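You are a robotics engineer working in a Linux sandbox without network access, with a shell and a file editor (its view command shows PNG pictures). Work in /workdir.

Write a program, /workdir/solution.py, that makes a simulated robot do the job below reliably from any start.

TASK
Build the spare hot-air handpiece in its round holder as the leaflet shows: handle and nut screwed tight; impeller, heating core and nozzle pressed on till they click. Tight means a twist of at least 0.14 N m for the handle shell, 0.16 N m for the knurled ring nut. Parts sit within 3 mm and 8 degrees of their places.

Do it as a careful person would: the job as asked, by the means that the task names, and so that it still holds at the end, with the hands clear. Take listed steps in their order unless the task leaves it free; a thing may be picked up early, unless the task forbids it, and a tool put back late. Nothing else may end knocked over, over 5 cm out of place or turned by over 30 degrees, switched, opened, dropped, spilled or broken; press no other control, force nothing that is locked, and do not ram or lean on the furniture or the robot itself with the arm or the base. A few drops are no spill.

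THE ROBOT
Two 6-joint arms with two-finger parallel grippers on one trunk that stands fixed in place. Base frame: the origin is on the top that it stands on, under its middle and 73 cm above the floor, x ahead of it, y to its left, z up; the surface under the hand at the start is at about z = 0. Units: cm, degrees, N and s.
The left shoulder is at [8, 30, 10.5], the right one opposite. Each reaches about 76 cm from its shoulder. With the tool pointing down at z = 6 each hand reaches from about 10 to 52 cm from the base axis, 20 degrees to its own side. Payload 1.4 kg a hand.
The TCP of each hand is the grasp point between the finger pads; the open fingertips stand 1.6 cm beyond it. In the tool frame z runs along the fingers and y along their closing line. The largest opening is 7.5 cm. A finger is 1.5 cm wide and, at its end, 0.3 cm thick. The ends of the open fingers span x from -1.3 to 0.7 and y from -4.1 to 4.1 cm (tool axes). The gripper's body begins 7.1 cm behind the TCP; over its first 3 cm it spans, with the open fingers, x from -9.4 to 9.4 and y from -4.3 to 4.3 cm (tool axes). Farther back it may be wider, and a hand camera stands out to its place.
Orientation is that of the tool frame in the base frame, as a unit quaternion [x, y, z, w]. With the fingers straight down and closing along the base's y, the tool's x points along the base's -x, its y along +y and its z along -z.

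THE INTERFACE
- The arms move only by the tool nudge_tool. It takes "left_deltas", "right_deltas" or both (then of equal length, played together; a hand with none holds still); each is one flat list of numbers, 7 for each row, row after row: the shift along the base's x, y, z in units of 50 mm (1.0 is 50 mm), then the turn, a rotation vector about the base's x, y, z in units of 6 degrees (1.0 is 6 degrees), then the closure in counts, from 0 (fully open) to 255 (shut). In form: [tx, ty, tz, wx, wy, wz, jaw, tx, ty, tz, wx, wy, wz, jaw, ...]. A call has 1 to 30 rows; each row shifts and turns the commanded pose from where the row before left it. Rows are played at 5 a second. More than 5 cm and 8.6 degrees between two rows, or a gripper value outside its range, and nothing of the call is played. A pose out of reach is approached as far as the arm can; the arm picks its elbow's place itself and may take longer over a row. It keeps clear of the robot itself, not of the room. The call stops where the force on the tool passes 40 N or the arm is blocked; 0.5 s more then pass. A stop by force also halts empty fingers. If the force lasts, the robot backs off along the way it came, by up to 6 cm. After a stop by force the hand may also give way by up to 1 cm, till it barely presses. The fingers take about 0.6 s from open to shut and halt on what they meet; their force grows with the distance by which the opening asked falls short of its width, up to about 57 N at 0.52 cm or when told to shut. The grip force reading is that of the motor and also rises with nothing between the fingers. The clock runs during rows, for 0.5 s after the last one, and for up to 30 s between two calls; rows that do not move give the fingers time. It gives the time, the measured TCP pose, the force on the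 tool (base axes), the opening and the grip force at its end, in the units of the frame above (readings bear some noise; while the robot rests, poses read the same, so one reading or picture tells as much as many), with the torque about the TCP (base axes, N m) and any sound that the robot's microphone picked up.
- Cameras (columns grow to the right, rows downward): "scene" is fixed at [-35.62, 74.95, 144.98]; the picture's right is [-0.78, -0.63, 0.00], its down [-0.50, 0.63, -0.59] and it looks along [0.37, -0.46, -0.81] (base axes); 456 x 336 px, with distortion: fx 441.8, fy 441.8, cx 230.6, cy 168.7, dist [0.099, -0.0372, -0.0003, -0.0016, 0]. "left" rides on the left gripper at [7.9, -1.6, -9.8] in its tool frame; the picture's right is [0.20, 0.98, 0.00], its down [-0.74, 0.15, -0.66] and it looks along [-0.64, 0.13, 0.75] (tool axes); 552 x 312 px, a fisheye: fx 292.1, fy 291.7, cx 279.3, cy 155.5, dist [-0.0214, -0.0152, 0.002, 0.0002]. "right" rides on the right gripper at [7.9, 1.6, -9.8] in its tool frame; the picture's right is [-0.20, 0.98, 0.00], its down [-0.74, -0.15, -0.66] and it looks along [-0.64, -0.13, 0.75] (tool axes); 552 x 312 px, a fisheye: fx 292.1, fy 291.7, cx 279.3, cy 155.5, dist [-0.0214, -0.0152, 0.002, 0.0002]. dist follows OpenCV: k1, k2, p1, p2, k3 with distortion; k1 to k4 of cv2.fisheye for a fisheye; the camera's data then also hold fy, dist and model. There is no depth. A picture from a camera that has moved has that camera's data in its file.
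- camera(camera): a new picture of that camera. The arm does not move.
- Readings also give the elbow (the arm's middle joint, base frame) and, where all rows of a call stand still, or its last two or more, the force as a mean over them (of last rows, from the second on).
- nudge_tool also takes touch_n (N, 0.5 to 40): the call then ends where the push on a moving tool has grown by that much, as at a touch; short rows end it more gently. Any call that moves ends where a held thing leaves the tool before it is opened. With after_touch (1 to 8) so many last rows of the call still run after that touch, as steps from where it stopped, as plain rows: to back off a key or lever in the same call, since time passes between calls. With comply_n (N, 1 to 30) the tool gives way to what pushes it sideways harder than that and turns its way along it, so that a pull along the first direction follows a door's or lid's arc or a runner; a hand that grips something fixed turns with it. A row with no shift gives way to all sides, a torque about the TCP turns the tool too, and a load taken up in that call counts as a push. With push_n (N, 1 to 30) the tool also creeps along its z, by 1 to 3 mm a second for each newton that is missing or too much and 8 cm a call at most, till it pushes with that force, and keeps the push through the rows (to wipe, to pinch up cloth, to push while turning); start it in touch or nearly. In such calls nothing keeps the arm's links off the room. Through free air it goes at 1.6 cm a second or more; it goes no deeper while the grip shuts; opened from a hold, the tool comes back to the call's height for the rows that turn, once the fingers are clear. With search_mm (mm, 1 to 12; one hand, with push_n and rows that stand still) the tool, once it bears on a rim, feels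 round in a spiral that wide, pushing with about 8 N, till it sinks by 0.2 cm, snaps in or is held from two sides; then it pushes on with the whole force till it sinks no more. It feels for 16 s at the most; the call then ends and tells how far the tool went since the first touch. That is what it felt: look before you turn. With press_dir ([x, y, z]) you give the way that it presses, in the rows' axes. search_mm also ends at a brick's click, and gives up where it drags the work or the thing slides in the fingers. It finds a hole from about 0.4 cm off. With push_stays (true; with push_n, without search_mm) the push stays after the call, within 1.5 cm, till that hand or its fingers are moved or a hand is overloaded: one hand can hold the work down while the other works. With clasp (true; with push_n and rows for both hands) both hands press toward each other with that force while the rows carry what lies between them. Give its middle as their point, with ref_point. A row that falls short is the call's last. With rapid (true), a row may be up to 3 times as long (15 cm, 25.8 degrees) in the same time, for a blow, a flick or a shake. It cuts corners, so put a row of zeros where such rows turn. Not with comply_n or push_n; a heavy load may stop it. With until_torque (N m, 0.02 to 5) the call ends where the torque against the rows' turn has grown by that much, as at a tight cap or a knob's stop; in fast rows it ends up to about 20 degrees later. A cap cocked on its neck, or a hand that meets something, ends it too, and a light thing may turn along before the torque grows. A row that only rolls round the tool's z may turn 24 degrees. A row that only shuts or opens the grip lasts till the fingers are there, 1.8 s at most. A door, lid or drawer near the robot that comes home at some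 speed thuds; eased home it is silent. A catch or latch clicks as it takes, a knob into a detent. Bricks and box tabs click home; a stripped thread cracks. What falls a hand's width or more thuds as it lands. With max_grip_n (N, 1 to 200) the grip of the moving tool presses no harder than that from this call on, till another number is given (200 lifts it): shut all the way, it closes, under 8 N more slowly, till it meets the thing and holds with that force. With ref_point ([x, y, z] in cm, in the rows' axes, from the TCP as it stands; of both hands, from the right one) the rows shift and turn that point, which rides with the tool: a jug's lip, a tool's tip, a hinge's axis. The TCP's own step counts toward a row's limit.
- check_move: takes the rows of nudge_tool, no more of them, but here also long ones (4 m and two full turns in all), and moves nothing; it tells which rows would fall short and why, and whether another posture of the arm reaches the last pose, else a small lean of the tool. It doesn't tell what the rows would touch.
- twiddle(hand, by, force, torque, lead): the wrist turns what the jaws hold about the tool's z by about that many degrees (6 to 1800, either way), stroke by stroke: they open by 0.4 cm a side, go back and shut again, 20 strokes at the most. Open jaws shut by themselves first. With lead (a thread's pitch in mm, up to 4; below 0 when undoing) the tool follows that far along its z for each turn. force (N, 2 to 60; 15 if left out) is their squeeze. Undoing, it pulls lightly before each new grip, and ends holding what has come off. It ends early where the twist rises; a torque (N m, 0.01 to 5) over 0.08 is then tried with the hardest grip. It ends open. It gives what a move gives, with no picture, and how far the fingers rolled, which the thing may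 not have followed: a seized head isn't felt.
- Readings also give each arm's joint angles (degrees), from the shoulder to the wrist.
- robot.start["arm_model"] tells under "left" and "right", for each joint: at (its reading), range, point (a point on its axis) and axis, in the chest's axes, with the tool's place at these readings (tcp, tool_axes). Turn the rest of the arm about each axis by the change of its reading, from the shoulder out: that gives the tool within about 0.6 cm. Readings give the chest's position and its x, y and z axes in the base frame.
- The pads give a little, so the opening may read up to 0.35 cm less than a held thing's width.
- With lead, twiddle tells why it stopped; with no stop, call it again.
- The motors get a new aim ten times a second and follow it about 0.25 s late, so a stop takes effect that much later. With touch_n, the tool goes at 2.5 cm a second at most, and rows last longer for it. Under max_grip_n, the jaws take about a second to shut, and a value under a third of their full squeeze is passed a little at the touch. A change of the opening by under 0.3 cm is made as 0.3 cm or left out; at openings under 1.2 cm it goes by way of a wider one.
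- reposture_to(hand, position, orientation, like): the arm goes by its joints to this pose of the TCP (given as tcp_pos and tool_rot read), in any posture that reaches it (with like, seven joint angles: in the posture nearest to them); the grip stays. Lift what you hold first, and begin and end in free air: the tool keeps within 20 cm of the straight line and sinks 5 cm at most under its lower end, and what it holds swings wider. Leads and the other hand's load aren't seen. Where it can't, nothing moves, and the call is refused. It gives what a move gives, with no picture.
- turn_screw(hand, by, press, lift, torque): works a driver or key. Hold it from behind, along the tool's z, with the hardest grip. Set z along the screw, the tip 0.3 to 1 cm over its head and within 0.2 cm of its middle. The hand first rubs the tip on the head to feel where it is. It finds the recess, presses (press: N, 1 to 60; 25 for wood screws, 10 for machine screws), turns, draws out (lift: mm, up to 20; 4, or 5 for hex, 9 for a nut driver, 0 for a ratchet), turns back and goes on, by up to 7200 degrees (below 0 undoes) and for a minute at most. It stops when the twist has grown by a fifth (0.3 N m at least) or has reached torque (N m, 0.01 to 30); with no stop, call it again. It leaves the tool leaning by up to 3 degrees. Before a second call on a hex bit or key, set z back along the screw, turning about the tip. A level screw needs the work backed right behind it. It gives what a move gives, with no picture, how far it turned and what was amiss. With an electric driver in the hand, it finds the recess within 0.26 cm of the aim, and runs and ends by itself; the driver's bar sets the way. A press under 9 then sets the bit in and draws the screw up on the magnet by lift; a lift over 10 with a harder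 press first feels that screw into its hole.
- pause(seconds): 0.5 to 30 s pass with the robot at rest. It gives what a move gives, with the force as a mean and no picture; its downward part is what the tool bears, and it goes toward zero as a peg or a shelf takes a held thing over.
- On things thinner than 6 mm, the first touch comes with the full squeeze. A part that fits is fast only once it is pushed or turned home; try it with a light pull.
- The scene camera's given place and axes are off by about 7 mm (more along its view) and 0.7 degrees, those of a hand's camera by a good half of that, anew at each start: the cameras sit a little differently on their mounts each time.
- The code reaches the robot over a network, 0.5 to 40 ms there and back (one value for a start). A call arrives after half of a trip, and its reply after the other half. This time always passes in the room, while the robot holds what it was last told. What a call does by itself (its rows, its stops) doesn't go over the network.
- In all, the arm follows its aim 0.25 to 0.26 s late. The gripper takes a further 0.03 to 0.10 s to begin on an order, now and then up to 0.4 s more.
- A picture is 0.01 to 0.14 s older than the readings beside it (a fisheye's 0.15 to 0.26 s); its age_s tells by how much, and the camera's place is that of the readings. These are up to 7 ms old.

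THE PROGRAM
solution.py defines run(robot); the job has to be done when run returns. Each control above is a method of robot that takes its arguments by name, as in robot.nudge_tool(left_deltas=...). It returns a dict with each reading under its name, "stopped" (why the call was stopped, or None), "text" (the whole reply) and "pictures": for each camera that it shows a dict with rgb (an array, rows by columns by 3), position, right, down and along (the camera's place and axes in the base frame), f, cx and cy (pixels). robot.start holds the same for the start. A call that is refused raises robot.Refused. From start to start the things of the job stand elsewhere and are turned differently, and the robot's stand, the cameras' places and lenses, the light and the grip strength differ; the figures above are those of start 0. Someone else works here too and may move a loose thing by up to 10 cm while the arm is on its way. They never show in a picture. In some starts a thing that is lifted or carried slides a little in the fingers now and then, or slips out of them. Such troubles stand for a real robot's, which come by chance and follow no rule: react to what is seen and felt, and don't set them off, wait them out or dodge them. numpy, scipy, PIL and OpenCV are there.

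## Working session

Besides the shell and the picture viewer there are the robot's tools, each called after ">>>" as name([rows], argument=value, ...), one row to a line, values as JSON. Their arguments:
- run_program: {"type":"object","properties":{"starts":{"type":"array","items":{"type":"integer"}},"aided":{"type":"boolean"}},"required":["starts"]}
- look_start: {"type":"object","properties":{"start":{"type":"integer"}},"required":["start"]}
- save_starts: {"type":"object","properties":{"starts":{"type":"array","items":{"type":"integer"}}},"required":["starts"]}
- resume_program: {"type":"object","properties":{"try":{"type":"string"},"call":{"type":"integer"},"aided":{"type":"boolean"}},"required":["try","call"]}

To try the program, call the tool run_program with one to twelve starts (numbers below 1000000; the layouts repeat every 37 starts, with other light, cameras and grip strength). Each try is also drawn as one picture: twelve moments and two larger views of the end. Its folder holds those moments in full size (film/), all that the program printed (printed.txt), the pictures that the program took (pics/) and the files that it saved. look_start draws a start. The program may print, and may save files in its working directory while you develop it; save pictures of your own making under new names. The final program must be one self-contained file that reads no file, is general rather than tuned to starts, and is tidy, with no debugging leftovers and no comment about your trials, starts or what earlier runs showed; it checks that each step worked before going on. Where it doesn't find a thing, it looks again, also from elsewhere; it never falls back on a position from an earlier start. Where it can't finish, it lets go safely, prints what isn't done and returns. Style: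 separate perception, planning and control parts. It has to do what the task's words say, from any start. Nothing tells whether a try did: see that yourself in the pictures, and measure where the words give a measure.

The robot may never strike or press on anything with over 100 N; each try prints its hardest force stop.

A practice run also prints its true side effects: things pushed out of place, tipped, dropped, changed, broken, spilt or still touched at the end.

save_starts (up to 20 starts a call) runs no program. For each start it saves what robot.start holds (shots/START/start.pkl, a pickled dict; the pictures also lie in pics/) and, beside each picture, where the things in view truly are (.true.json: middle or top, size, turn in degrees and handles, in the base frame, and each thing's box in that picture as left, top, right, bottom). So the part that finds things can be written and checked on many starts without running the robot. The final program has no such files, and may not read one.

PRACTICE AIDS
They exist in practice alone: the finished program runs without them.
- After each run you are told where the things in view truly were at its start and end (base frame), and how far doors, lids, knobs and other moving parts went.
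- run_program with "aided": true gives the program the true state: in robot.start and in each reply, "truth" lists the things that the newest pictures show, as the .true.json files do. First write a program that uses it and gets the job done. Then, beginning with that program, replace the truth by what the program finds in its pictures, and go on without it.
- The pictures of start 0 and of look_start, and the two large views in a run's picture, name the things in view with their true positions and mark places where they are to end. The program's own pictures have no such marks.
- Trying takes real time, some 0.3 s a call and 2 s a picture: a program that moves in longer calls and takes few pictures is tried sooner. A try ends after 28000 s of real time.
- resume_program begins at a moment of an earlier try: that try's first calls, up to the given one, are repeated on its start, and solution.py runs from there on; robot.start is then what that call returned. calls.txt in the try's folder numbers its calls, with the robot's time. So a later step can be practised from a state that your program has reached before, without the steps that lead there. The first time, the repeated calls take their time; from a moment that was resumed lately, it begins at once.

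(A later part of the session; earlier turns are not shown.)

>>> run_program(starts=[246,247,248,249,250,251,252,253,254,255,256,257], aided=false)

```text
start 246: the program ran to its end; ended at 1325 s after 933 calls; force stops 0; side effects: none; picture: runs/053_start246/film.png
truly, at the start (base frame, cm): blower drum middle [25.6, 41.8, 2.0], turned -106.0 degrees; blower motor middle [26.4, -2.2, 2.6], turned 46.0 degrees; yellow damper ring middle [37.0, 29.5, 1.4], turned -72.0 degrees; blue grip sleeve middle [24.7, 12.7, 2.5], turned -71.0 degrees; red trim ring middle [43.4, -6.8, 0.6], turned 111.0 degrees; mica sleeve middle [42.1, 0.3, 2.5], turned 42.0 degrees; steel barrel middle [15.6, -19.8, 3.7], turned -121.0 degrees; orange insulating ring middle [32.6, -8.3, 0.4], turned -28.0 degrees; perforated heat guard middle [44.3, 14.1, 1.6], turned 140.0 degrees; white impeller middle [26.9, 31.4, 0.7], turned -114.0 degrees; handle shell middle [28.7, 21.5, 2.3], turned 169.0 degrees; ceramic heating core middle [13.9, -0.1, 0.9], turned 11.0 degrees; knurled ring nut middle [10.6, -8.4, 1.4], turned -72.0 degrees; brass nozzle middle [38.7, 5.1, 1.4], turned -180.0 degrees; scrap tray middle [26.5, -36.5, 0.9], turned -90.0 degrees; leaflet middle [49.4, -47.0, 13.3], turned -90.0 degrees
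truly, at the end (base frame, cm): blower drum middle [32.0, 4.0, 2.8], turned -93.0 degrees; blue grip sleeve middle [33.0, 3.9, 10.9], turned -86.0 degrees; red trim ring middle [33.0, 3.9, 14.0], turned 126.0 degrees; steel barrel middle [33.0, 3.9, 19.7], turned -92.0 degrees; perforated heat guard middle [33.0, 3.9, 19.3], turned 126.0 degrees; handle shell middle [33.0, 3.9, 10.4], turned 57.0 degrees; knurled ring nut middle [33.0, 3.9, 16.3], turned -7.0 degrees; brass nozzle middle [33.0, 3.9, 24.1], turned 141.0 degrees; scrap tray middle [26.5, -36.5, 0.9], turned -90.0 degrees; new blue charging board middle [23.0, -47.5, 1.8], turned -90.0 degrees; white rest block middle [23.0, -47.5, 0.7], turned -90.0 degrees; orange back cover middle [19.5, -57.5, 3.4], turned -90.0 degrees; leaflet middle [49.4, -47.0, 13.3], turned -90.0 degrees; leaflet middle [60.5, 13.0, 13.3], turned -91.0 degrees

start 247: the program ran to its end; ended at 1379 s after 962 calls; force stops 0; side effects: none; picture: runs/053_start247/film.png
truly, at the start (base frame, cm): blower drum middle [41.0, -3.8, 2.0], turned -136.0 degrees; blower motor middle [26.3, 33.0, 2.6], turned 125.0 degrees; yellow damper ring middle [33.7, 9.5, 1.4], turned 136.0 degrees; blue grip sleeve middle [38.9, 29.8, 2.5], turned -128.0 degrees; red trim ring middle [27.8, 18.5, 0.6], turned -76.0 degrees; mica sleeve middle [30.2, -25.7, 2.5], turned 33.0 degrees; steel barrel middle [40.9, -26.4, 3.7], turned -166.0 degrees; orange insulating ring middle [25.3, -16.9, 0.4], turned -111.0 degrees; perforated heat guard middle [19.0, -13.2, 1.6], turned -47.0 degrees; white impeller middle [38.8, 23.0, 0.7], turned -76.0 degrees; handle shell middle [10.9, 12.8, 2.3], turned -141.0 degrees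; ceramic heating core middle [14.5, -6.0, 0.9], turned 166.0 degrees; knurled ring nut middle [38.3, -20.2, 1.4], turned -8.0 degrees; brass nozzle middle [34.1, -33.1, 1.1], turned 96.0 degrees; scrap tray middle [26.5, -46.5, 0.9], turned -90.0 degrees; leaflet middle [49.4, -57.0, 13.3], turned -90.0 degrees
truly, at the end (base frame, cm): blower drum middle [32.0, -6.0, 2.8], turned -92.0 degrees; blue grip sleeve middle [33.1, -6.1, 10.9], turned -175.0 degrees; red trim ring middle [33.1, -6.0, 14.0], turned -92.0 degrees; steel barrel middle [33.1, -6.0, 19.7], turned -141.0 degrees; perforated heat guard middle [33.1, -6.1, 19.3], turned -16.0 degrees; handle shell middle [33.0, -6.1, 10.4], turned -63.0 degrees; knurled ring nut middle [33.0, -6.1, 16.3], turned 24.0 degrees; brass nozzle middle [33.1, -6.1, 24.1], turned 120.0 degrees; scrap tray middle [26.5, -46.5, 0.9], turned -90.0 degrees; new blue charging board middle [23.0, -57.5, 1.8], turned -90.0 degrees; white rest block middle [23.0, -57.5, 0.7], turned -90.0 degrees; leaflet middle [49.4, -57.0, 13.3], turned -90.0 degrees; orange back cover middle [19.5, -67.5, 3.4], turned -90.0 degrees
Trying again, as a part is not where it was.

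start 248: the program ran to its end; ended at 1471 s after 1066 calls; force stops 0; side effects: none; picture: runs/053_start248/film.png
truly, at the start (base frame, cm): blower drum middle [25.3, 22.6, 2.0], turned 163.0 degrees; blower motor middle [32.2, 13.2, 2.6], turned -51.0 degrees; yellow damper ring middle [26.3, 31.9, 1.4], turned 37.0 degrees; blue grip sleeve middle [31.5, 42.8, 2.5], turned 10.0 degrees; red trim ring middle [41.2, 32.8, 0.6], turned -38.0 degrees; mica sleeve middle [20.2, -9.8, 2.5], turned -53.0 degrees; steel barrel middle [12.6, -5.0, 3.7], turned 155.0 degrees; orange insulating ring middle [23.9, 6.8, 0.4], turned -16.0 degrees; perforated heat guard middle [35.3, 22.1, 1.6], turned 3.0 degrees; white impeller middle [33.9, -10.6, 0.7], turned -102.0 degrees; handle shell middle [53.0, 34.5, 2.3], turned -44.0 degrees; ceramic heating core middle [24.1, -16.1, 0.9], turned -165.0 degrees; knurled ring nut middle [24.7, -24.1, 1.4], turned 61.0 degrees; brass nozzle middle [38.3, -18.3, 1.1], turned -6.0 degrees; scrap tray middle [26.5, -36.5, 0.9], turned -90.0 degrees; leaflet middle [49.4, -47.0, 13.3], turned -90.0 degrees
truly, at the end (base frame, cm): blower drum middle [32.0, 4.0, 2.8], turned -93.0 degrees; blue grip sleeve middle [33.0, 3.9, 10.9], turned -65.0 degrees; red trim ring middle [33.0, 4.0, 14.0], turned -83.0 degrees; steel barrel middle [32.9, 3.9, 19.7], turned -176.0 degrees; perforated heat guard middle [33.0, 3.9, 19.3], turned -29.0 degrees; handle shell middle [33.0, 3.9, 10.4], turned 41.0 degrees; knurled ring nut middle [33.0, 3.9, 16.3], turned 97.0 degrees; brass nozzle middle [32.9, 3.9, 24.1], turned 35.0 degrees; scrap tray middle [26.5, -36.5, 0.9], turned -90.0 degrees; new blue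 charging board middle [23.0, -47.5, 1.8], turned -90.0 degrees; white rest block middle [23.0, -47.5, 0.7], turned -90.0 degrees; orange back cover middle [19.5, -57.5, 3.4], turned -90.0 degrees; leaflet middle [49.4, -47.0, 13.3], turned -90.0 degrees
Trying again, as a part is not where it was.
Trying again, as the nozzle has shifted.

start 249: the program ran to its end; ended at 1425 s after 1005 calls; force stops 0; side effects: none; picture: runs/053_start249/film.png
truly, at the start (base frame, cm): blower drum middle [15.9, -16.4, 2.0], turned 14.0 degrees; blower motor middle [37.5, 22.7, 2.6], turned -47.0 degrees; yellow damper ring middle [24.2, 33.1, 1.4], turned -38.0 degrees; blue grip sleeve middle [45.4, 28.9, 2.5], turned 85.0 degrees; red trim ring middle [28.9, 13.7, 0.6], turned 131.0 degrees; mica sleeve middle [22.4, -11.6, 2.5], turned 177.0 degrees; steel barrel middle [4.0, -13.8, 3.7], turned 159.0 degrees; orange insulating ring middle [10.1, -8.5, 0.4], turned 98.0 degrees; perforated heat guard middle [29.1, -12.1, 1.6], turned -57.0 degrees; white impeller middle [36.3, 14.0, 0.7], turned -110.0 degrees; handle shell middle [13.4, 2.5, 2.3], turned 72.0 degrees; ceramic heating core middle [36.7, -16.3, 0.9], turned -4.0 degrees; knurled ring nut middle [35.9, -22.3, 1.4], turned -55.0 degrees; brass nozzle middle [20.8, -30.0, 1.1], turned -78.0 degrees; leaflet middle [54.4, 1.4, 13.3], turned -88.0 degrees; scrap tray middle [21.5, -41.5, 0.9], turned -90.0 degrees
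truly, at the end (base frame, cm): blower drum middle [27.0, -1.0, 2.8], turned -92.0 degrees; blue grip sleeve middle [28.1, -1.1, 10.9], turned 27.0 degrees; red trim ring middle [28.1, -1.1, 14.0], turned 117.0 degrees; steel barrel middle [28.1, -1.0, 19.7], turned -139.0 degrees; perforated heat guard middle [28.1, -1.0, 19.3], turned -42.0 degrees; handle shell middle [28.0, -1.0, 10.4], turned -123.0 degrees; knurled ring nut middle [28.0, -1.0, 16.3], turned 67.0 degrees; brass nozzle middle [28.1, -1.0, 24.1], turned -5.0 degrees; scrap tray middle [21.5, -41.5, 0.9], turned -90.0 degrees; new blue charging board middle [18.0, -52.5, 1.8], turned -90.0 degrees; white rest block middle [18.0, -52.5, 0.7], turned -90.0 degrees; leaflet middle [44.4, -52.0, 13.3], turned -90.0 degrees; orange back cover middle [14.5, -62.5, 3.4], turned -90.0 degrees
Trying again, as a part is not where it was.

start 250: the program ran to its end; ended at 1365 s after 941 calls; force stops 0; side effects: none; picture: runs/053_start250/film.png
truly, at the start (base frame, cm): blower drum middle [41.8, 13.2, 2.0], turned 26.0 degrees; blower motor middle [27.1, 37.2, 2.6], turned 164.0 degrees; yellow damper ring middle [23.1, 5.0, 1.4], turned -86.0 degrees; blue grip sleeve middle [15.1, 45.9, 2.5], turned -151.0 degrees; red trim ring middle [25.1, 25.4, 0.6], turned 165.0 degrees; mica sleeve middle [31.7, -18.5, 2.5], turned -166.0 degrees; steel barrel middle [40.8, 1.5, 3.7], turned 141.0 degrees; orange insulating ring middle [35.3, 32.4, 0.4], turned -14.0 degrees; perforated heat guard middle [35.4, -4.8, 1.6], turned 131.0 degrees; white impeller middle [16.3, 1.5, 0.7], turned 89.0 degrees; handle shell middle [44.7, 39.0, 2.3], turned 99.0 degrees; ceramic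 heating core middle [45.3, 26.9, 0.9], turned -123.0 degrees; knurled ring nut middle [9.8, -8.9, 1.4], turned -162.0 degrees; brass nozzle middle [33.8, 5.0, 1.1], turned -98.0 degrees; leaflet middle [49.4, -37.0, 13.3], turned -90.0 degrees; scrap tray middle [26.5, -26.5, 0.9], turned -90.0 degrees
truly, at the end (base frame, cm): blower drum middle [32.0, 14.0, 2.8], turned -93.0 degrees; blue grip sleeve middle [33.0, 13.9, 10.9], turned 90.0 degrees; red trim ring middle [33.0, 13.9, 14.0], turned 120.0 degrees; steel barrel middle [33.0, 13.9, 19.7], turned 123.0 degrees; perforated heat guard middle [33.0, 13.9, 19.3], turned 146.0 degrees; handle shell middle [33.0, 13.9, 10.4], turned -17.0 degrees; knurled ring nut middle [33.0, 13.9, 16.3], turned -83.0 degrees; brass nozzle middle [33.0, 13.9, 24.1], turned 146.0 degrees; new blue charging board middle [23.0, -37.5, 1.8], turned -90.0 degrees; white rest block middle [23.0, -37.5, 0.7], turned -90.0 degrees; orange back cover middle [19.5, -47.5, 3.4], turned -90.0 degrees; scrap tray middle [26.5, -26.5, 0.9], turned -90.0 degrees; leaflet middle [49.4, -37.0, 13.3], turned -90.0 degrees; green round cell middle [24.2, -69.6, 3.7], turned -90.0 degrees; green round cell middle [19.8, -69.6, 3.7], turned -90.0 degrees; yellow cell spacer middle [6.5, -68.0, 1.1], turned -90.0 degrees

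start 251: the program ran to its end; ended at 1341 s after 895 calls; force stops 0; side effects: none; picture: runs/053_start251/film.png
truly, at the start (base frame, cm): blower drum middle [43.7, 24.9, 2.0], turned 170.0 degrees; blower motor middle [26.7, 54.4, 2.6], turned 57.0 degrees; yellow damper ring middle [36.9, 34.9, 1.4], turned 37.0 degrees; blue grip sleeve middle [37.6, 55.0, 2.5], turned 43.0 degrees; red trim ring middle [21.2, 44.0, 0.6], turned -51.0 degrees; mica sleeve middle [14.9, 26.6, 2.5], turned -137.0 degrees; steel barrel middle [28.9, 2.0, 3.7], turned 47.0 degrees; orange insulating ring middle [10.8, 16.5, 0.4], turned -1.0 degrees; perforated heat guard middle [37.8, 10.2, 1.6], turned -156.0 degrees; white impeller middle [9.4, 50.1, 0.7], turned -23.0 degrees; handle shell middle [54.0, 55.0, 2.3], turned 24.0 degrees; ceramic heating core middle [15.9, 33.2, 0.9], turned -28.0 degrees; knurled ring nut middle [45.1, 33.8, 1.4], turned 162.0 degrees; brass nozzle middle [27.5, -6.5, 1.1], turned -47.0 degrees; leaflet middle [49.6, -27.1, 13.3], turned -90.0 degrees; new blue charging board middle [23.0, -27.5, 1.8], turned -90.0 degrees
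truly, at the end (base frame, cm): blower drum middle [32.0, 24.0, 2.8], turned -92.0 degrees; blue grip sleeve middle [33.1, 23.9, 10.9], turned -17.0 degrees; red trim ring middle [33.1, 23.9, 14.0], turned -140.0 degrees; steel barrel middle [33.0, 23.9, 19.7], turned 67.0 degrees; perforated heat guard middle [33.0, 23.9, 19.3], turned -140.0 degrees; handle shell middle [33.0, 23.9, 10.4], turned 56.0 degrees; knurled ring nut middle [33.0, 23.9, 16.3], turned 152.0 degrees; brass nozzle middle [33.0, 23.9, 24.1], turned -161.0 degrees; orange back cover middle [19.5, -37.5, 3.4], turned -90.0 degrees; new blue charging board middle [23.0, -27.5, 1.8], turned -90.0 degrees; white rest block middle [23.0, -27.5, 0.7], turned -90.0 degrees; leaflet middle [49.6, -27.1, 13.3], turned -90.0 degrees; scrap tray middle [26.5, -16.5, 0.9], turned -90.0 degrees; green round cell middle [24.2, -59.6, 3.7], turned -90.0 degrees; green round cell middle [19.8, -59.6, 3.7], turned -90.0 degrees; wooden cell block middle [22.0, -64.0, 0.8], turned -90.0 degrees

start 252: the program ran to its end; ended at 1507 s after 1014 calls; force stops 0; side effects: none; picture: runs/053_start252/film.png
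truly, at the start (base frame, cm): blower drum middle [43.2, 14.9, 2.0], turned -110.0 degrees; blower motor middle [55.7, 51.6, 2.6], turned -154.0 degrees; yellow damper ring middle [15.5, 41.6, 1.4], turned -162.0 degrees; blue grip sleeve middle [30.1, 57.5, 2.5], turned -78.0 degrees; red trim ring middle [43.4, 47.9, 0.6], turned -74.0 degrees; mica sleeve middle [35.8, 30.4, 2.5], turned 119.0 degrees; steel barrel middle [22.8, 1.5, 3.7], turned 100.0 degrees; orange insulating ring middle [23.9, 28.6, 0.4], turned 6.0 degrees; perforated heat guard middle [9.9, 8.5, 1.6], turned 42.0 degrees; white impeller middle [29.6, 45.4, 0.7], turned -118.0 degrees; handle shell middle [11.9, 53.5, 2.3], turned 66.0 degrees; ceramic heating core middle [40.0, -0.9, 0.9], turned 116.0 degrees; knurled ring nut middle [24.3, 13.3, 1.4], turned -177.0 degrees; brass nozzle middle [22.9, 20.9, 1.1], turned 6.0 degrees; leaflet middle [49.4, -27.0, 13.3], turned -90.0 degrees; new blue charging board middle [23.0, -27.5, 1.8], turned -90.0 degrees
truly, at the end (base frame, cm): blower drum middle [32.0, 24.0, 2.8], turned -92.0 degrees; blue grip sleeve middle [33.0, 23.9, 10.9], turned -137.0 degrees; red trim ring middle [33.0, 23.9, 14.0], turned -118.0 degrees; steel barrel middle [33.1, 23.9, 19.7], turned 145.0 degrees; perforated heat guard middle [33.0, 24.0, 19.3], turned 86.0 degrees; handle shell middle [33.0, 23.9, 10.4], turned -32.0 degrees; knurled ring nut middle [33.0, 23.9, 16.3], turned -172.0 degrees; brass nozzle middle [33.1, 23.9, 24.1], turned 166.0 degrees; orange back cover middle [19.5, -37.5, 3.4], turned -90.0 degrees; new blue charging board middle [23.0, -27.5, 1.8], turned -90.0 degrees; white rest block middle [23.0, -27.5, 0.7], turned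 -90.0 degrees; leaflet middle [49.4, -27.0, 13.3], turned -90.0 degrees; scrap tray middle [26.5, -16.5, 0.9], turned -90.0 degrees; green round cell middle [24.2, -59.6, 3.7], turned -90.0 degrees; green round cell middle [19.8, -59.6, 3.7], turned -90.0 degrees; wooden cell block middle [22.0, -64.0, 0.8], turned -90.0 degrees
Trying again, as a part is not where it was.
Trying again, as the nozzle has shifted.

start 253: the program ran to its end; ended at 1394 s after 940 calls; force stops 0; side effects: none; picture: runs/053_start253/film.png
truly, at the start (base frame, cm): blower drum middle [36.1, 25.2, 2.0], turned -177.0 degrees; blower motor middle [33.2, 17.9, 2.6], turned -141.0 degrees; yellow damper ring middle [37.7, 34.1, 1.4], turned 71.0 degrees; blue grip sleeve middle [23.9, 27.5, 2.5], turned 6.0 degrees; red trim ring middle [24.7, -2.3, 0.6], turned 21.0 degrees; mica sleeve middle [16.0, -21.6, 2.5], turned 73.0 degrees; steel barrel middle [57.6, -19.0, 3.7], turned 136.0 degrees; orange insulating ring middle [44.1, -13.2, 0.4], turned 79.0 degrees; perforated heat guard middle [17.7, 2.2, 1.6], turned -34.0 degrees; white impeller middle [24.9, -9.6, 0.7], turned -88.0 degrees; handle shell middle [23.9, 38.6, 2.3], turned -133.0 degrees; ceramic heating core middle [37.2, -2.2, 0.9], turned 175.0 degrees; knurled ring nut middle [23.3, -17.6, 1.4], turned 180.0 degrees; brass nozzle middle [40.9, 5.5, 1.1], turned 66.0 degrees; scrap tray middle [26.5, -36.5, 0.9], turned -90.0 degrees; leaflet middle [49.4, -47.0, 13.3], turned -90.0 degrees
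truly, at the end (base frame, cm): blower drum middle [32.0, 4.0, 2.8], turned -92.0 degrees; blue grip sleeve middle [33.0, 4.0, 10.9], turned -23.0 degrees; red trim ring middle [33.0, 4.0, 14.0], turned 37.0 degrees; steel barrel middle [33.0, 3.9, 19.7], turned 179.0 degrees; perforated heat guard middle [33.1, 3.9, 19.3], turned -2.0 degrees; handle shell middle [33.0, 3.9, 10.4], turned -92.0 degrees; knurled ring nut middle [33.0, 3.9, 16.3], turned -146.0 degrees; brass nozzle middle [33.0, 3.9, 24.1], turned 17.0 degrees; scrap tray middle [26.5, -36.5, 0.9], turned -90.0 degrees; new blue charging board middle [23.0, -47.5, 1.8], turned -90.0 degrees; white rest block middle [23.0, -47.5, 0.7], turned -90.0 degrees; orange back cover middle [19.5, -57.5, 3.4], turned -90.0 degrees; leaflet middle [49.4, -47.0, 13.3], turned -90.0 degrees; leaflet middle [57.7, 13.3, 13.3], turned -83.0 degrees
Trying again, as the nozzle has shifted.

start 254: the program ran to its end; ended at 1354 s after 957 calls; force stops 0; side effects: none; picture: runs/053_start254/film.png
truly, at the start (base frame, cm): blower drum middle [17.3, 14.9, 2.0], turned 97.0 degrees; blower motor middle [37.5, 6.7, 2.6], turned -170.0 degrees; yellow damper ring middle [15.4, 23.7, 1.4], turned -157.0 degrees; blue grip sleeve middle [40.6, 18.8, 2.5], turned 92.0 degrees; red trim ring middle [30.3, -14.3, 0.6], turned 16.0 degrees; mica sleeve middle [27.6, -27.3, 2.5], turned 82.0 degrees; steel barrel middle [20.6, -7.6, 3.7], turned -129.0 degrees; orange insulating ring middle [31.1, 5.9, 0.4], turned -114.0 degrees; perforated heat guard middle [36.2, -26.6, 1.6], turned 130.0 degrees; white impeller middle [27.3, 29.2, 0.7], turned 169.0 degrees; handle shell middle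 [51.6, 24.1, 2.3], turned 118.0 degrees; ceramic heating core middle [26.3, -23.3, 0.9], turned 175.0 degrees; knurled ring nut middle [20.6, 3.9, 1.4], turned -62.0 degrees; brass nozzle middle [47.8, 2.7, 1.1], turned -28.0 degrees; scrap tray middle [26.5, -41.5, 0.9], turned -90.0 degrees; leaflet middle [49.7, -52.0, 13.3], turned -91.0 degrees
truly, at the end (base frame, cm): blower drum middle [32.0, -1.0, 2.8], turned -92.0 degrees; blue grip sleeve middle [33.0, -1.1, 10.9], turned 62.0 degrees; red trim ring middle [33.0, -1.1, 14.0], turned 32.0 degrees; steel barrel middle [33.1, -1.0, 19.7], turned -115.0 degrees; perforated heat guard middle [33.1, -1.0, 19.3], turned 175.0 degrees; handle shell middle [33.0, -1.0, 10.4], turned -47.0 degrees; knurled ring nut middle [33.0, -1.0, 16.3], turned -41.0 degrees; brass nozzle middle [33.2, -1.0, 24.1], turned -176.0 degrees; scrap tray middle [26.5, -41.5, 0.9], turned -90.0 degrees; new blue charging board middle [23.0, -52.5, 1.8], turned -90.0 degrees; white rest block middle [23.0, -52.5, 0.7], turned -90.0 degrees; leaflet middle [49.7, -52.0, 13.3], turned -91.0 degrees; orange back cover middle [19.5, -62.5, 3.4], turned -90.0 degrees

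start 255: the program ran to its end; ended at 1366 s after 919 calls; force stops 0; side effects: none; picture: runs/053_start255/film.png
truly, at the start (base frame, cm): blower drum middle [18.1, 21.1, 2.0], turned -66.0 degrees; blower motor middle [11.8, -6.9, 2.6], turned 53.0 degrees; yellow damper ring middle [20.7, 32.6, 1.4], turned -37.0 degrees; blue grip sleeve middle [38.3, 14.3, 2.5], turned 72.0 degrees; red trim ring middle [21.8, -8.2, 0.6], turned 98.0 degrees; mica sleeve middle [9.4, -1.1, 2.5], turned 7.0 degrees; steel barrel middle [23.6, -14.4, 3.7], turned 164.0 degrees; orange insulating ring middle [38.2, 1.5, 0.4], turned 159.0 degrees; perforated heat guard middle [22.0, -22.2, 1.6], turned -146.0 degrees; white impeller middle [16.7, 3.8, 0.7], turned -88.0 degrees; handle shell middle [45.1, 31.1, 2.3], turned 78.0 degrees; ceramic heating core middle [30.2, -19.7, 0.9], turned -7.0 degrees; knurled ring nut middle [0.5, -15.6, 1.4], turned 109.0 degrees; brass nozzle middle [39.9, -5.9, 1.1], turned 6.0 degrees; leaflet middle [55.4, -3.6, 13.3], turned -82.0 degrees; scrap tray middle [21.5, -41.5, 0.9], turned -90.0 degrees
truly, at the end (base frame, cm): blower drum middle [27.0, -1.0, 2.8], turned -92.0 degrees; blue grip sleeve middle [28.1, -1.1, 10.9], turned 42.0 degrees; red trim ring middle [28.1, -1.0, 14.0], turned 112.0 degrees; steel barrel middle [28.0, -1.1, 19.7], turned -179.0 degrees; perforated heat guard middle [28.0, -1.1, 19.3], turned -131.0 degrees; handle shell middle [28.0, -1.1, 10.4], turned -32.0 degrees; knurled ring nut middle [28.0, -1.1, 16.3], turned 129.0 degrees; brass nozzle middle [28.0, -1.1, 24.1], turned 41.0 degrees; scrap tray middle [21.5, -41.5, 0.9], turned -90.0 degrees; leaflet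 middle [44.4, -52.0, 13.3], turned -90.0 degrees; new blue charging board middle [18.0, -52.5, 1.8], turned -90.0 degrees; white rest block middle [18.0, -52.5, 0.7], turned -90.0 degrees; orange back cover middle [14.5, -62.5, 3.4], turned -90.0 degrees; leaflet middle [55.4, -3.6, 13.3], turned -82.0 degrees
Trying again, as there is no free way for the left arm.
Trying again, as the nozzle has shifted.

start 256: the program ran to its end; ended at 1334 s after 945 calls; force stops 0; side effects: none; picture: runs/053_start256/film.png
truly, at the start (base frame, cm): blower drum middle [12.9, 5.5, 2.0], turned 27.0 degrees; blower motor middle [26.7, -14.9, 2.6], turned 95.0 degrees; yellow damper ring middle [42.9, 3.6, 1.4], turned -109.0 degrees; blue grip sleeve middle [39.4, 17.2, 2.5], turned 122.0 degrees; red trim ring middle [13.6, 20.6, 0.6], turned -9.0 degrees; mica sleeve middle [36.5, -19.3, 2.5], turned 16.0 degrees; steel barrel middle [11.9, -18.3, 3.7], turned 41.0 degrees; orange insulating ring middle [29.9, 0.8, 0.4], turned 159.0 degrees; perforated heat guard middle [25.6, -24.4, 1.6], turned 154.0 degrees; white impeller middle [34.2, 9.7, 0.7], turned 133.0 degrees; handle shell middle [36.2, 27.5, 2.3], turned -17.0 degrees; ceramic heating core middle [19.9, -13.2, 0.9], turned -91.0 degrees; knurled ring nut middle [41.9, -6.0, 1.4], turned 115.0 degrees; brass nozzle middle [13.5, -9.5, 1.1], turned 12.0 degrees; scrap tray middle [26.5, -46.5, 0.9], turned -90.0 degrees; leaflet middle [49.4, -57.0, 13.3], turned -90.0 degrees
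truly, at the end (base frame, cm): blower drum middle [32.0, -6.0, 2.8], turned -92.0 degrees; blue grip sleeve middle [33.1, -6.0, 10.9], turned 106.0 degrees; red trim ring middle [33.0, -6.1, 14.0], turned -100.0 degrees; steel barrel middle [33.1, -6.1, 19.7], turned 101.0 degrees; perforated heat guard middle [33.1, -6.0, 19.3], turned 169.0 degrees; handle shell middle [33.0, -6.1, 10.4], turned -48.0 degrees; knurled ring nut middle [33.0, -6.1, 16.3], turned 148.0 degrees; brass nozzle middle [33.1, -6.1, 24.1], turned 79.0 degrees; scrap tray middle [26.5, -46.5, 0.9], turned -90.0 degrees; new blue charging board middle [23.0, -57.5, 1.8], turned -90.0 degrees; white rest block middle [23.0, -57.5, 0.7], turned -90.0 degrees; leaflet middle [49.4, -57.0, 13.3], turned -90.0 degrees; orange back cover middle [19.5, -67.5, 3.4], turned -90.0 degrees; ribbed zoom ring middle [23.5, 74.0, 1.0], turned -90.0 degrees

start 257: the program ran to its end; ended at 1150 s after 769 calls; force stops 0; side effects: none; picture: runs/053_start257/film.png
truly, at the start (base frame, cm): blower drum middle [23.3, 2.1, 2.0], turned 73.0 degrees; blower motor middle [33.2, 12.4, 2.6], turned 70.0 degrees; yellow damper ring middle [14.7, 19.7, 1.4], turned 12.0 degrees; blue grip sleeve middle [42.9, 5.2, 2.5], turned -59.0 degrees; red trim ring middle [18.2, 10.5, 0.6], turned 83.0 degrees; mica sleeve middle [26.6, -30.7, 2.5], turned -171.0 degrees; steel barrel middle [19.0, -5.4, 3.7], turned -59.0 degrees; orange insulating ring middle [27.7, -18.0, 0.4], turned 79.0 degrees; perforated heat guard middle [16.9, -11.4, 1.6], turned -176.0 degrees; white impeller middle [34.6, -15.6, 0.7], turned -175.0 degrees; handle shell middle [37.2, 24.6, 2.3], turned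 92.0 degrees; ceramic heating core middle [41.3, -6.7, 0.9], turned 60.0 degrees; knurled ring nut middle [42.0, -23.9, 1.4], turned -58.0 degrees; brass nozzle middle [32.5, -23.0, 1.1], turned 50.0 degrees; scrap tray middle [26.5, -46.5, 0.9], turned -90.0 degrees; leaflet middle [49.4, -57.0, 13.3], turned -90.0 degrees
truly, at the end (base frame, cm): blower drum middle [32.0, -6.0, 2.8], turned -90.0 degrees; blue grip sleeve middle [33.0, -6.0, 10.9], turned -87.0 degrees; red trim ring middle [33.0, -6.0, 14.0], turned 39.0 degrees; steel barrel middle [33.0, -6.0, 19.7], turned -45.0 degrees; orange insulating ring middle [32.9, -6.0, 16.7], turned 123.0 degrees; perforated heat guard middle [16.9, -11.4, 1.6], turned -176.0 degrees; handle shell middle [33.0, -6.0, 10.4], turned -60.0 degrees; knurled ring nut middle [42.0, -23.9, 1.4], turned -58.0 degrees; brass nozzle middle [32.5, -23.0, 1.1], turned 50.0 degrees; scrap tray middle [26.5, -46.5, 0.9], turned -90.0 degrees; new blue charging board middle [23.0, -57.5, 1.8], turned -90.0 degrees; white rest block middle [23.0, -57.5, 0.7], turned -90.0 degrees; leaflet middle [49.4, -57.0, 13.3], turned -90.0 degrees; orange back cover middle [19.5, -67.5, 3.4], turned -90.0 degrees; ribbed zoom ring middle [23.5, 74.0, 1.0], turned -90.0 degrees
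Trying again, as a part is not where it was.
Trying again, as a part is not where it was.
Trying again, as a part is not where it was.
Trying again, as a part is not where it was.
Trying again, as a part is not where it was.
Trying again, as a part is not where it was.
Trying again, as a part is not where it was.
Trying again, as a part is not where it was.
Trying again, as a part is not where it was.
Stopped, as the nut could not be fitted. Not done: nut, guard, nozzle
```

```bash
cd /workdir; ls runs/053_start257/pics | grep png | tail -50 | tr '\n' ' '; echo; grep camera runs/053_start257/calls.txt | tail -45 | tr '\n' ';'; cat dev/aid.py; cat dev/full.py; cat dev/mk.py
```

```text
616_right.png 636_left.png 637_right.png 642_left.png 654_left.png 655_right.png 667_left.png 668_right.png 689_left.png 690_right.png 694_right.png 704_right.png 705_left.png 715_right.png 716_left.png 739_left.png 740_right.png 744_right.png 746_right.png 748_right.png 750_right.png 753_right.png 755_right.png 758_right.png 760_right.png 763_right.png 765_right.png 767_right.png 769_right.png 772_right.png 774_right.png 776_right.png 778_right.png 782_right.png 784_right.png 786_right.png 788_right.png 791_right.png 793_right.png 795_right.png 797_right.png 800_right.png 802_right.png 804_right.png 807_right.png 810_right.png 812_right.png 814_right.png 816_right.png 819_right.png 
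609 878.0 s camera;621 888.1 s camera;622 888.1 s camera;642 908.8 s camera;643 908.8 s camera;647 917.5 s camera;657 933.5 s camera;658 933.5 s camera;668 942.7 s camera;669 942.7 s camera;691 965.9 s camera;692 965.9 s camera;696 975.5 s camera;698 977.9 s camera;700 982.4 s camera;702 988.9 s camera;705 997.1 s camera;707 999.6 s camera;709 1004.1 s camera;711 1010.5 s camera;714 1018.8 s camera;716 1021.2 s camera;718 1025.7 s camera;720 1032.0 s camera;723 1040.3 s camera;725 1042.8 s camera;727 1047.3 s camera;729 1053.6 s camera;732 1061.9 s camera;734 1064.3 s camera;736 1068.8 s camera;738 1075.1 s camera;741 1083.4 s camera;743 1085.8 s camera;745 1090.4 s camera;747 1096.7 s camera;750 1104.8 s camera;752 1107.2 s camera;754 1111.7 s camera;756 1118.0 s camera;759 1126.3 s camera;761 1128.7 s camera;763 1133.2 s camera;765 1139.5 s camera;768 1147.4 s camera;
import pickle, time, traceback
np.set_printoptions(precision=2,suppress=True,linewidth=250)
#LIB
T0=time.time()
LOG=open('log.txt','w')
def log(*a):
    print(*a,file=LOG,flush=True)
def fmt(x):
    if isinstance(x,np.ndarray) and x.shape==(6,): return str((x*np.r_[[10]*3,[1/DEG]*3]).round(1))
    if isinstance(x,float): return '%.2f'%x
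    return str(x)
class Spy:
    def __init__(s,robot): s.r=robot; s.start=robot.start; s.Refused=robot.Refused; s.truth={}; s.n=0; s.job=None; s.last=robot.start; s.when={}; s.upd(robot.start)
    def upd(s,r):
        for t in r.get('truth') or []:
            n=SHORT.get(t['name'],t['name']); o=s.truth.get(n); s.truth[n]=t
            if s.job and o and n in SHAPES and n in s.job.world.loose:
                d=np.subtract(t['centre'],o['centre'])
                if np.linalg.norm(d)>0.35 and np.linalg.norm(s.job.world.loose[n].middle-t['centre'])>0.35+(n=='drum'): log('%d t=%.0f TRUTH-MOVED'%(s.n,s.last['t']),n,o['centre'],'->',t['centre'],'tilt',o['tilt'],t['tilt'],'last seen call',s.when.get(n))
            s.when[n]=s.n
        if r.get('truth') is not None: s.seen=[SHORT.get(t['name']) for t in r['truth']]
        elif not hasattr(s,'seen'): s.seen=[]
    def __getattr__(s,k):
        def f(**kw):
            r=getattr(s.r,k)(**kw); s.n+=1; s.upd(r)
            if k!='camera':
                s.last=r
                extra=[l for l in r['text'].split('\n') if not l.startswith(('t:','left_','right_','chest','left joints allow','right joints allow','stops so far')) and l.strip()]
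                if extra or r['stopped']: log('   [call %d t=%.0f]'%(s.n,r['t']),{a:b for a,b in kw.items() if 'deltas' not in a},'STOP' if r['stopped'] else '','|',' / '.join(extra)[:300])
            return r
        return f
def pack(p):
    return dict(rgb=cv2.imencode('.png',p.rgb)[1],focal=p.focal,centre=p.centre,lens=p.lens,q=p.q,play=p.play,gap=p.gap,side=p.calibration.side,other=p.other_arm[1:])
def snapshot(job,name,**more):
    st=dict(loose={n:b.pose for n,b in job.world.loose.items()},built={n:b.pose for n,b in job.world.built.items()},
      arms={s:(a.calibration.values,a.jaw,a.slack,a.held and a.held.name,a.grip,a.engaged,a.opening,a.q) for s,a in job.arms.items()},fix=[(f.pose,f.half) for f in job.furniture],
      missing=job.missing,done=job.done,clicked=bool(job.rig.clicked),call=job.rig.robot.n,model=job.rig.robot.start['arm_model'],chest=job.rig.robot.start['chest position'],truth=job.rig.robot.truth,**more)
    pickle.dump(st,open('s%04d_%s.pkl'%(job.rig.robot.n,name),'wb'))
def note(self,kind,*w):
    try: note2(self,kind,*w)
    except Exception: log('note failed',traceback.format_exc())
def note2(self,kind,*w):
    spy=self.rig.robot; spy.job=self
    def tr(b):
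        t=spy.truth.get(b.name)
        if t is None: return '%s z %.2f tilt %.1f'%(b.name,b.foot[2],angle_between(b.axis,EZ)/DEG)
        T=truth_pose(t); m=T[:3,3]+T[:3,2]*b.shape.height/2
        return '%s z %.2f tilt %.1f/%s err %s%s'%(b.name,b.foot[2],angle_between(b.axis,EZ)/DEG,t['tilt'],((b.middle-m)*10).round(1),' yaw %.0f'%(wrap(azimuth(b.pose[:3,0])-azimuth(T[:3,0]))/DEG) if b.name=='drum' else '')
    head='%d t=%.0f w=%.0f %s'%(spy.n,spy.last['t'],time.time()-T0,kind)
    if kind=='take':
        n,p,b,tw,worth=w; log(head,tr(b),'moved',fmt(tw),'worth %.2f'%worth)
        cv2.imwrite('v%04d_take_%s.jpg'%(spy.n,n),draw(p,[b],around=b.middle,half=b.shape.reach*1.5,size=400))
        snapshot(self,'take_'+n,pics=[pack(p)],body=(n,b.pose))
    elif kind in('gone','found'):
        b,ps=w; log(head,tr(b),b.middle)
        cv2.imwrite('v%04d_%s_%s.jpg'%(spy.n,kind,b.name),np.hstack([draw(p,[b],around=b.middle,half=b.shape.reach*2.5,size=300) for p in best_views(ps,b,4)]))
        snapshot(self,kind+'_'+b.name,pics=[pack(p) for p in ps],body=(b.name,b.pose))
    elif kind in('measure','HEIGHT'):
        n,ps,b=w[:3]; g=w[3] if kind=='measure' else b.parent
        log(head,tr(b),'| rel',(to_local(g.pose,b.foot)*10)[:2].round(1),'sup',np.array([[o.support() if o.count else -1 for x in (b,g) for o in [Outline(p,x,[b]+list(self.world.built.values()))]] for p in ps]).ravel(),'play',(np.array([np.linalg.norm(p.play[3:]) for p in ps])/DEG).round(1),*(['exp %.2f worth %.2f'%w[3:]] if kind=='HEIGHT' else []))
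        B=[b]+[x for x in self.world.built.values() if x is not b]
        cv2.imwrite('v%04d_%s_%s.jpg'%(spy.n,kind[:4],n),np.hstack([draw(p,bb,around=b.foot,half=4.5,size=360) for p in ps[:2] for bb in (B,[])]))
        snapshot(self,kind[:4]+'_'+n,pics=[pack(p) for p in ps],body=(n,b.pose))
    elif kind=='LEAN':
        n,ps,b=w; log(head,tr(b)); cv2.imwrite('v%04d_lean.jpg'%spy.n,np.hstack([draw(p,list(self.world.built.values()),around=b.foot,half=12,size=400) for p in ps]))
    elif kind=='survey':
        log(head,'holder',self.world.built['holder'].foot,'missing',list(self.missing),'furniture',len(self.furniture)); log('   ',' | '.join(tr(b) for b in self.world.loose.values()))
        snapshot(self,'survey',pics=[pack(p) for p in w[0]])
    elif kind=='search':
        log(head,len(w[0]),w[1].round(),w[2].round(),list(self.missing)); snapshot(self,'search',pics=[pack(p) for p in w[0]],box=w[1:])
    elif kind=='PLAN':
        n,p=w
        log(head,n,'cost %.1f'%p.cost,p.side,*([] if p.side is None else ['early',p.early,'skew %.0f'%(p.skew/DEG),'from',self.world.loose[n].middle.round(0),'tool',(self.world.loose[n].pose@p.grip)[:3,2],'->',(p.goal@p.grip)[:3,2],'to',p.goal[:3,3].round(0)]))
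    elif kind=='done':
        log(head,w[0].name); snapshot(self,'done_'+w[0].name)
    elif kind=='SETBACK':
        log(head,w[0],'@',[f.name for f in traceback.extract_tb(w[0].__traceback__)][1:]); snapshot(self,'setback')
    else: log(head,*[fmt(x) for x in w])
Scout.note=note
def load_state(job,st):
    job.world.loose={n:on_bench(Body(n,np.array(p)),0.25) for n,p in st['loose'].items()}
    job.world.built={}
    for n,p in st['built'].items():
        b=Body(n,np.array(p))
        if n=='holder': job.world.built[n]=on_bench(b)
        else: job.world.build([s for s in STEPS if s.name==n][0],b.foot[2])
    job.furniture=[Block(np.array(p),h) for p,h in st['fix']]; job.world.fixtures=job.furniture+neighbours(job.world)
    job.missing={n:None if p is None else np.array(p) for n,p in st['missing'].items()}; job.done=list(st['done']); job.rig.clicked=st['clicked']
    for s,(v,jaw,slack,held,grip,engaged,opening,q) in st['arms'].items():
        a=job.arms[s]; a.calibration.values=np.array(v); a.jaw=jaw; a.slack=np.array(slack); a.engaged=engaged; a.opening=opening
        if held: a.grip=np.array(grip); a.held=Body(held,a.tool@inverse(a.grip))
def run(robot):
    job=Job(Spy(robot))
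    try:
        if STATE:
            load_state(job,STATE); job.survey=lambda: job.recover()
            do=job.do; done=list(job.done); job.done=[]
            job.do=lambda step: None if step.name in done else do(step)
        job.run()
    except Exception:
        log('CRASH',traceback.format_exc()); snapshot(job,'crash')
    log('END',job.done[-1:],len(job.done),'t=%.0f w=%.0f'%(job.rig.robot.last['t'],time.time()-T0))
# usage: mk.py main.py [state.pkl]  -> builds solution.py for development
import sys,glob,pickle,numpy as np
src=''.join(open(f).read() for f in sorted(glob.glob('/workdir/src/[a-f]_*.py')))
lib=open('/workdir/dev/lib.py').read(); lib=lib[lib.index('LONG='):lib.index('def include')]
aid=open('/workdir/dev/aid.py').read().replace('#LIB',lib)
def plain(x):
    if isinstance(x,np.ndarray): return x.tolist()
    if isinstance(x,dict): return {k:plain(v) for k,v in x.items()}
    if isinstance(x,(list,tuple)): return [plain(v) for v in x]
    if isinstance(x,np.generic): return x.item()
    return x
st='STATE=%r\n'%(plain({k:v for k,v in pickle.load(open(sys.argv[2],'rb')).items() if k not in('pics','model','truth')}) if len(sys.argv)>2 else None)
open('/workdir/solution.py','w').write(src+aid+st+open(sys.argv[1]).read())
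```

View /workdir/runs/053_start257/film.png

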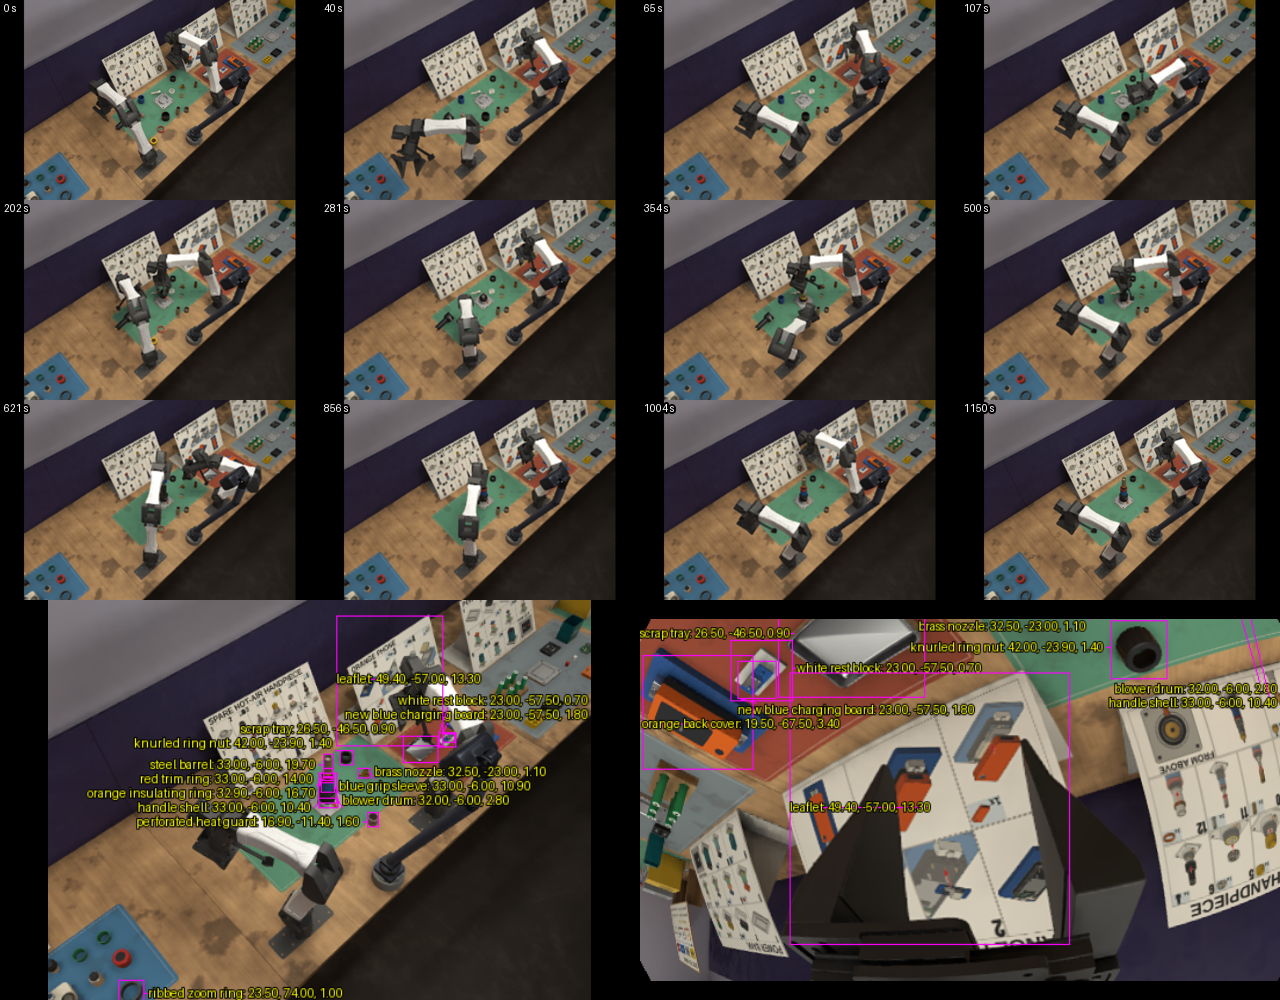

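```bash
cd /workdir && python - <<'EOF'
import cv2,numpy as np
P=[cv2.imread('runs/053_start257/pics/%s_right.png'%n) for n in (744,746,748,750,753,755)]
cv2.imwrite('/tmp/m257.png',np.vstack([np.hstack(P[i:i+2]) for i in (0,2,4)]))
EOF
sed -n '/def take/,/def set_down/p' src/f_job.py; sed -n '/def hidden_by_links/,/^    def [a-z_]*(/p' src/b_perception.py
```

```text
    def take(self, name, plan):
        """Takes a loose part from the bench, if it is still where the plan has it."""
        arm, planned = self.arms[plan.side], self.world.loose[name]
        picture = self.approach(arm, skewed(planned.pose @ plan.grip, plan.skew), plan.gap)
        body, worth = follow_part([picture], planned, [other for other in self.world.bodies if other is not planned])
        self.note("take", name, picture, body, twist_between(planned.pose, body.pose), worth)  #DEV
        if not worth > 0.25 or name == "drum" and stub_doubts([picture], body, body.pose[None]) > STUB_HIDDEN:
            self.lose(name, planned.middle)
        self.review([picture])
        if any(place is not None for place in self.missing.values()):
            raise Moved("a part is not where it was")
        self.world.loose[name] = body
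        if np.linalg.norm(body.middle - planned.middle) > 0.7:
            raise Moved(f"the {name} has shifted")
        seen = arm.tool @ inverse(picture.tool) @ body.pose
        try:
            self.close_in(arm, skewed(seen @ plan.grip, plan.skew))
            self.pinch(arm, name, GRIP_FORCE[name])
        except Setback:
            with contextlib.suppress(Setback):
                self.withdraw(arm, plan.gap, BACK_OFF)
                self.park(arm)
            self.lose(name, body.middle)
            raise
        self.hold(arm, self.world.loose.pop(name), inverse(skewed(arm.tool, -plan.skew)) @ seen)
        self.note("gripped", arm.gap, width_of(name), twist_between(seen @ plan.grip, arm.tool))  #DEV
        arm.slide(shifted(arm.tool, 3.5 * EZ), 1.0)
        return arm

    def let_go(self, arm, name, distance=BACK_OFF, room=RELEASE_ROOM):
        self.withdraw(arm, open_gap(name, room), distance)

    def withdraw(self, arm, gap, distance):
        arm.held, arm.engaged = None, False
        arm.open_to(gap)
        reachable = [tool for share in (1, 0.7, 0.4) for tool in [backed_off(arm.tool, share * distance)]
                     if arm.chain.room(arm.calibration.solve(tool)) > DEG]
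        arm.slide(reachable[0] if reachable else shifted(arm.tool, EZ), 1.0)

    def set_down(self, arm, tools):
    def hidden_by_links(self, points, radius):
        calibration, q, _ = self.other_arm
        links = np.vstack([link_spheres(calibration.frames(q)), link_spheres(self.calibration.frames(self.q))]) - self.eye
        ahead = unit(points - self.eye) @ links.T
        along = np.clip(ahead, 0, np.linalg.norm(points - self.eye, axis=1, keepdims=True) - 3)
        return ((links ** 2).sum(1) - 2 * along * ahead + along ** 2 < radius ** 2).any(1)

    def hidden_by_arms(self, points):
```

View /tmp/m257.png

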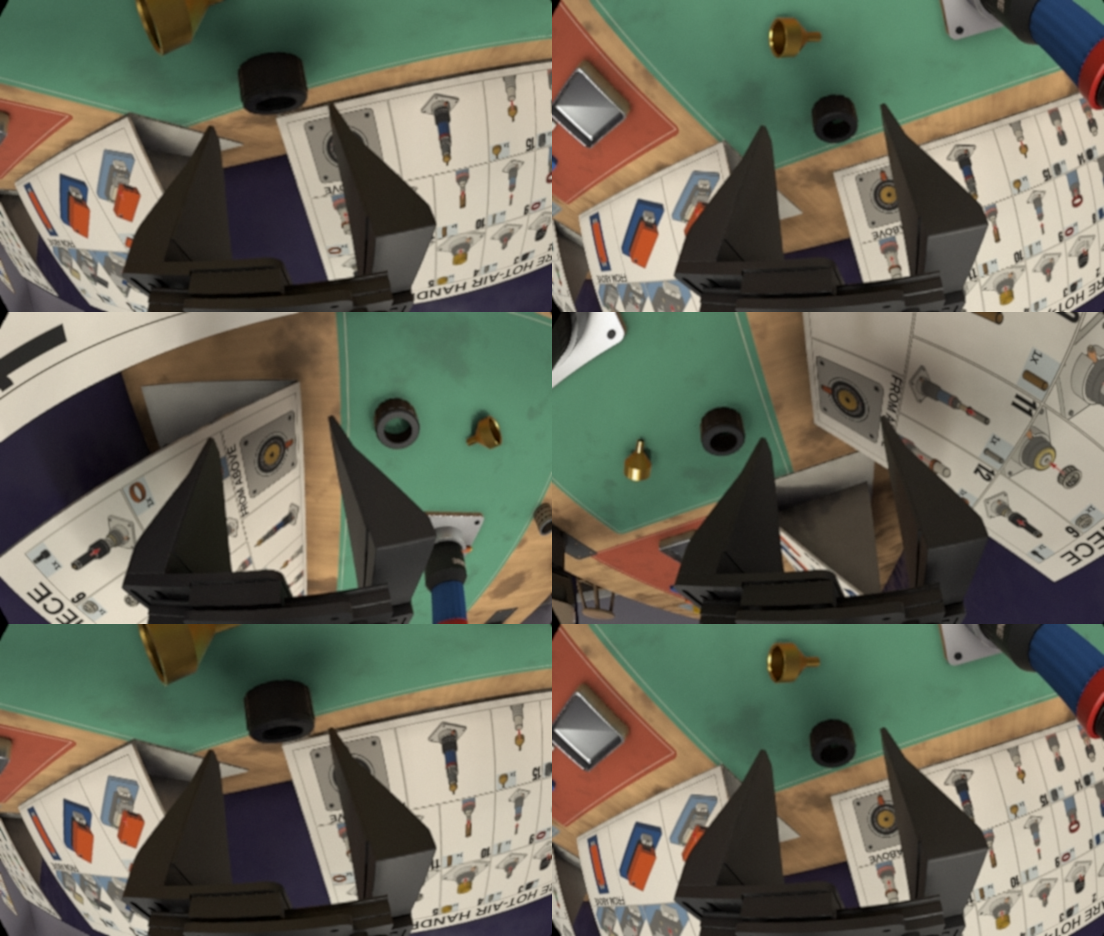

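```bash
cd /workdir && python dev/mk.py dev/full.py && cat dev/sum.py
```

```text
import sys,re,glob
for d in sorted(glob.glob('/workdir/runs/%s_start*'%sys.argv[1]),key=lambda d:int(d.split('start')[1])):
    L=open(d+'/log.txt').read().split('\n'); out=[]
    for l in L:
        w=l.split(' ',3)
        if 'SETBACK' in l: out.append('%s:%s'%(w[0],re.sub(r" @.*",'',w[3][8:])))
        elif 'TRUTH-MOVED' in l: out.append('%s:MOVED %s'%(w[0],l.split('MOVED')[1].split()[0]))
        elif 'CRASH' in l or 'note failed' in l: out.append('CRASH')
        elif '[call' in l and re.search('thud|crack|blocked|leant|its limit|out of reach',l): out.append('%s:%s'%(l.split()[1],re.search(r'thud|crack|blocked|leant|its limit at \d+|out of reach',l).group(0)))
    print(d.split('start')[1],[l for l in L if l.startswith('END')],'; '.join(out)[:int(sys.argv[2]) if len(sys.argv)>2 else 420])
```

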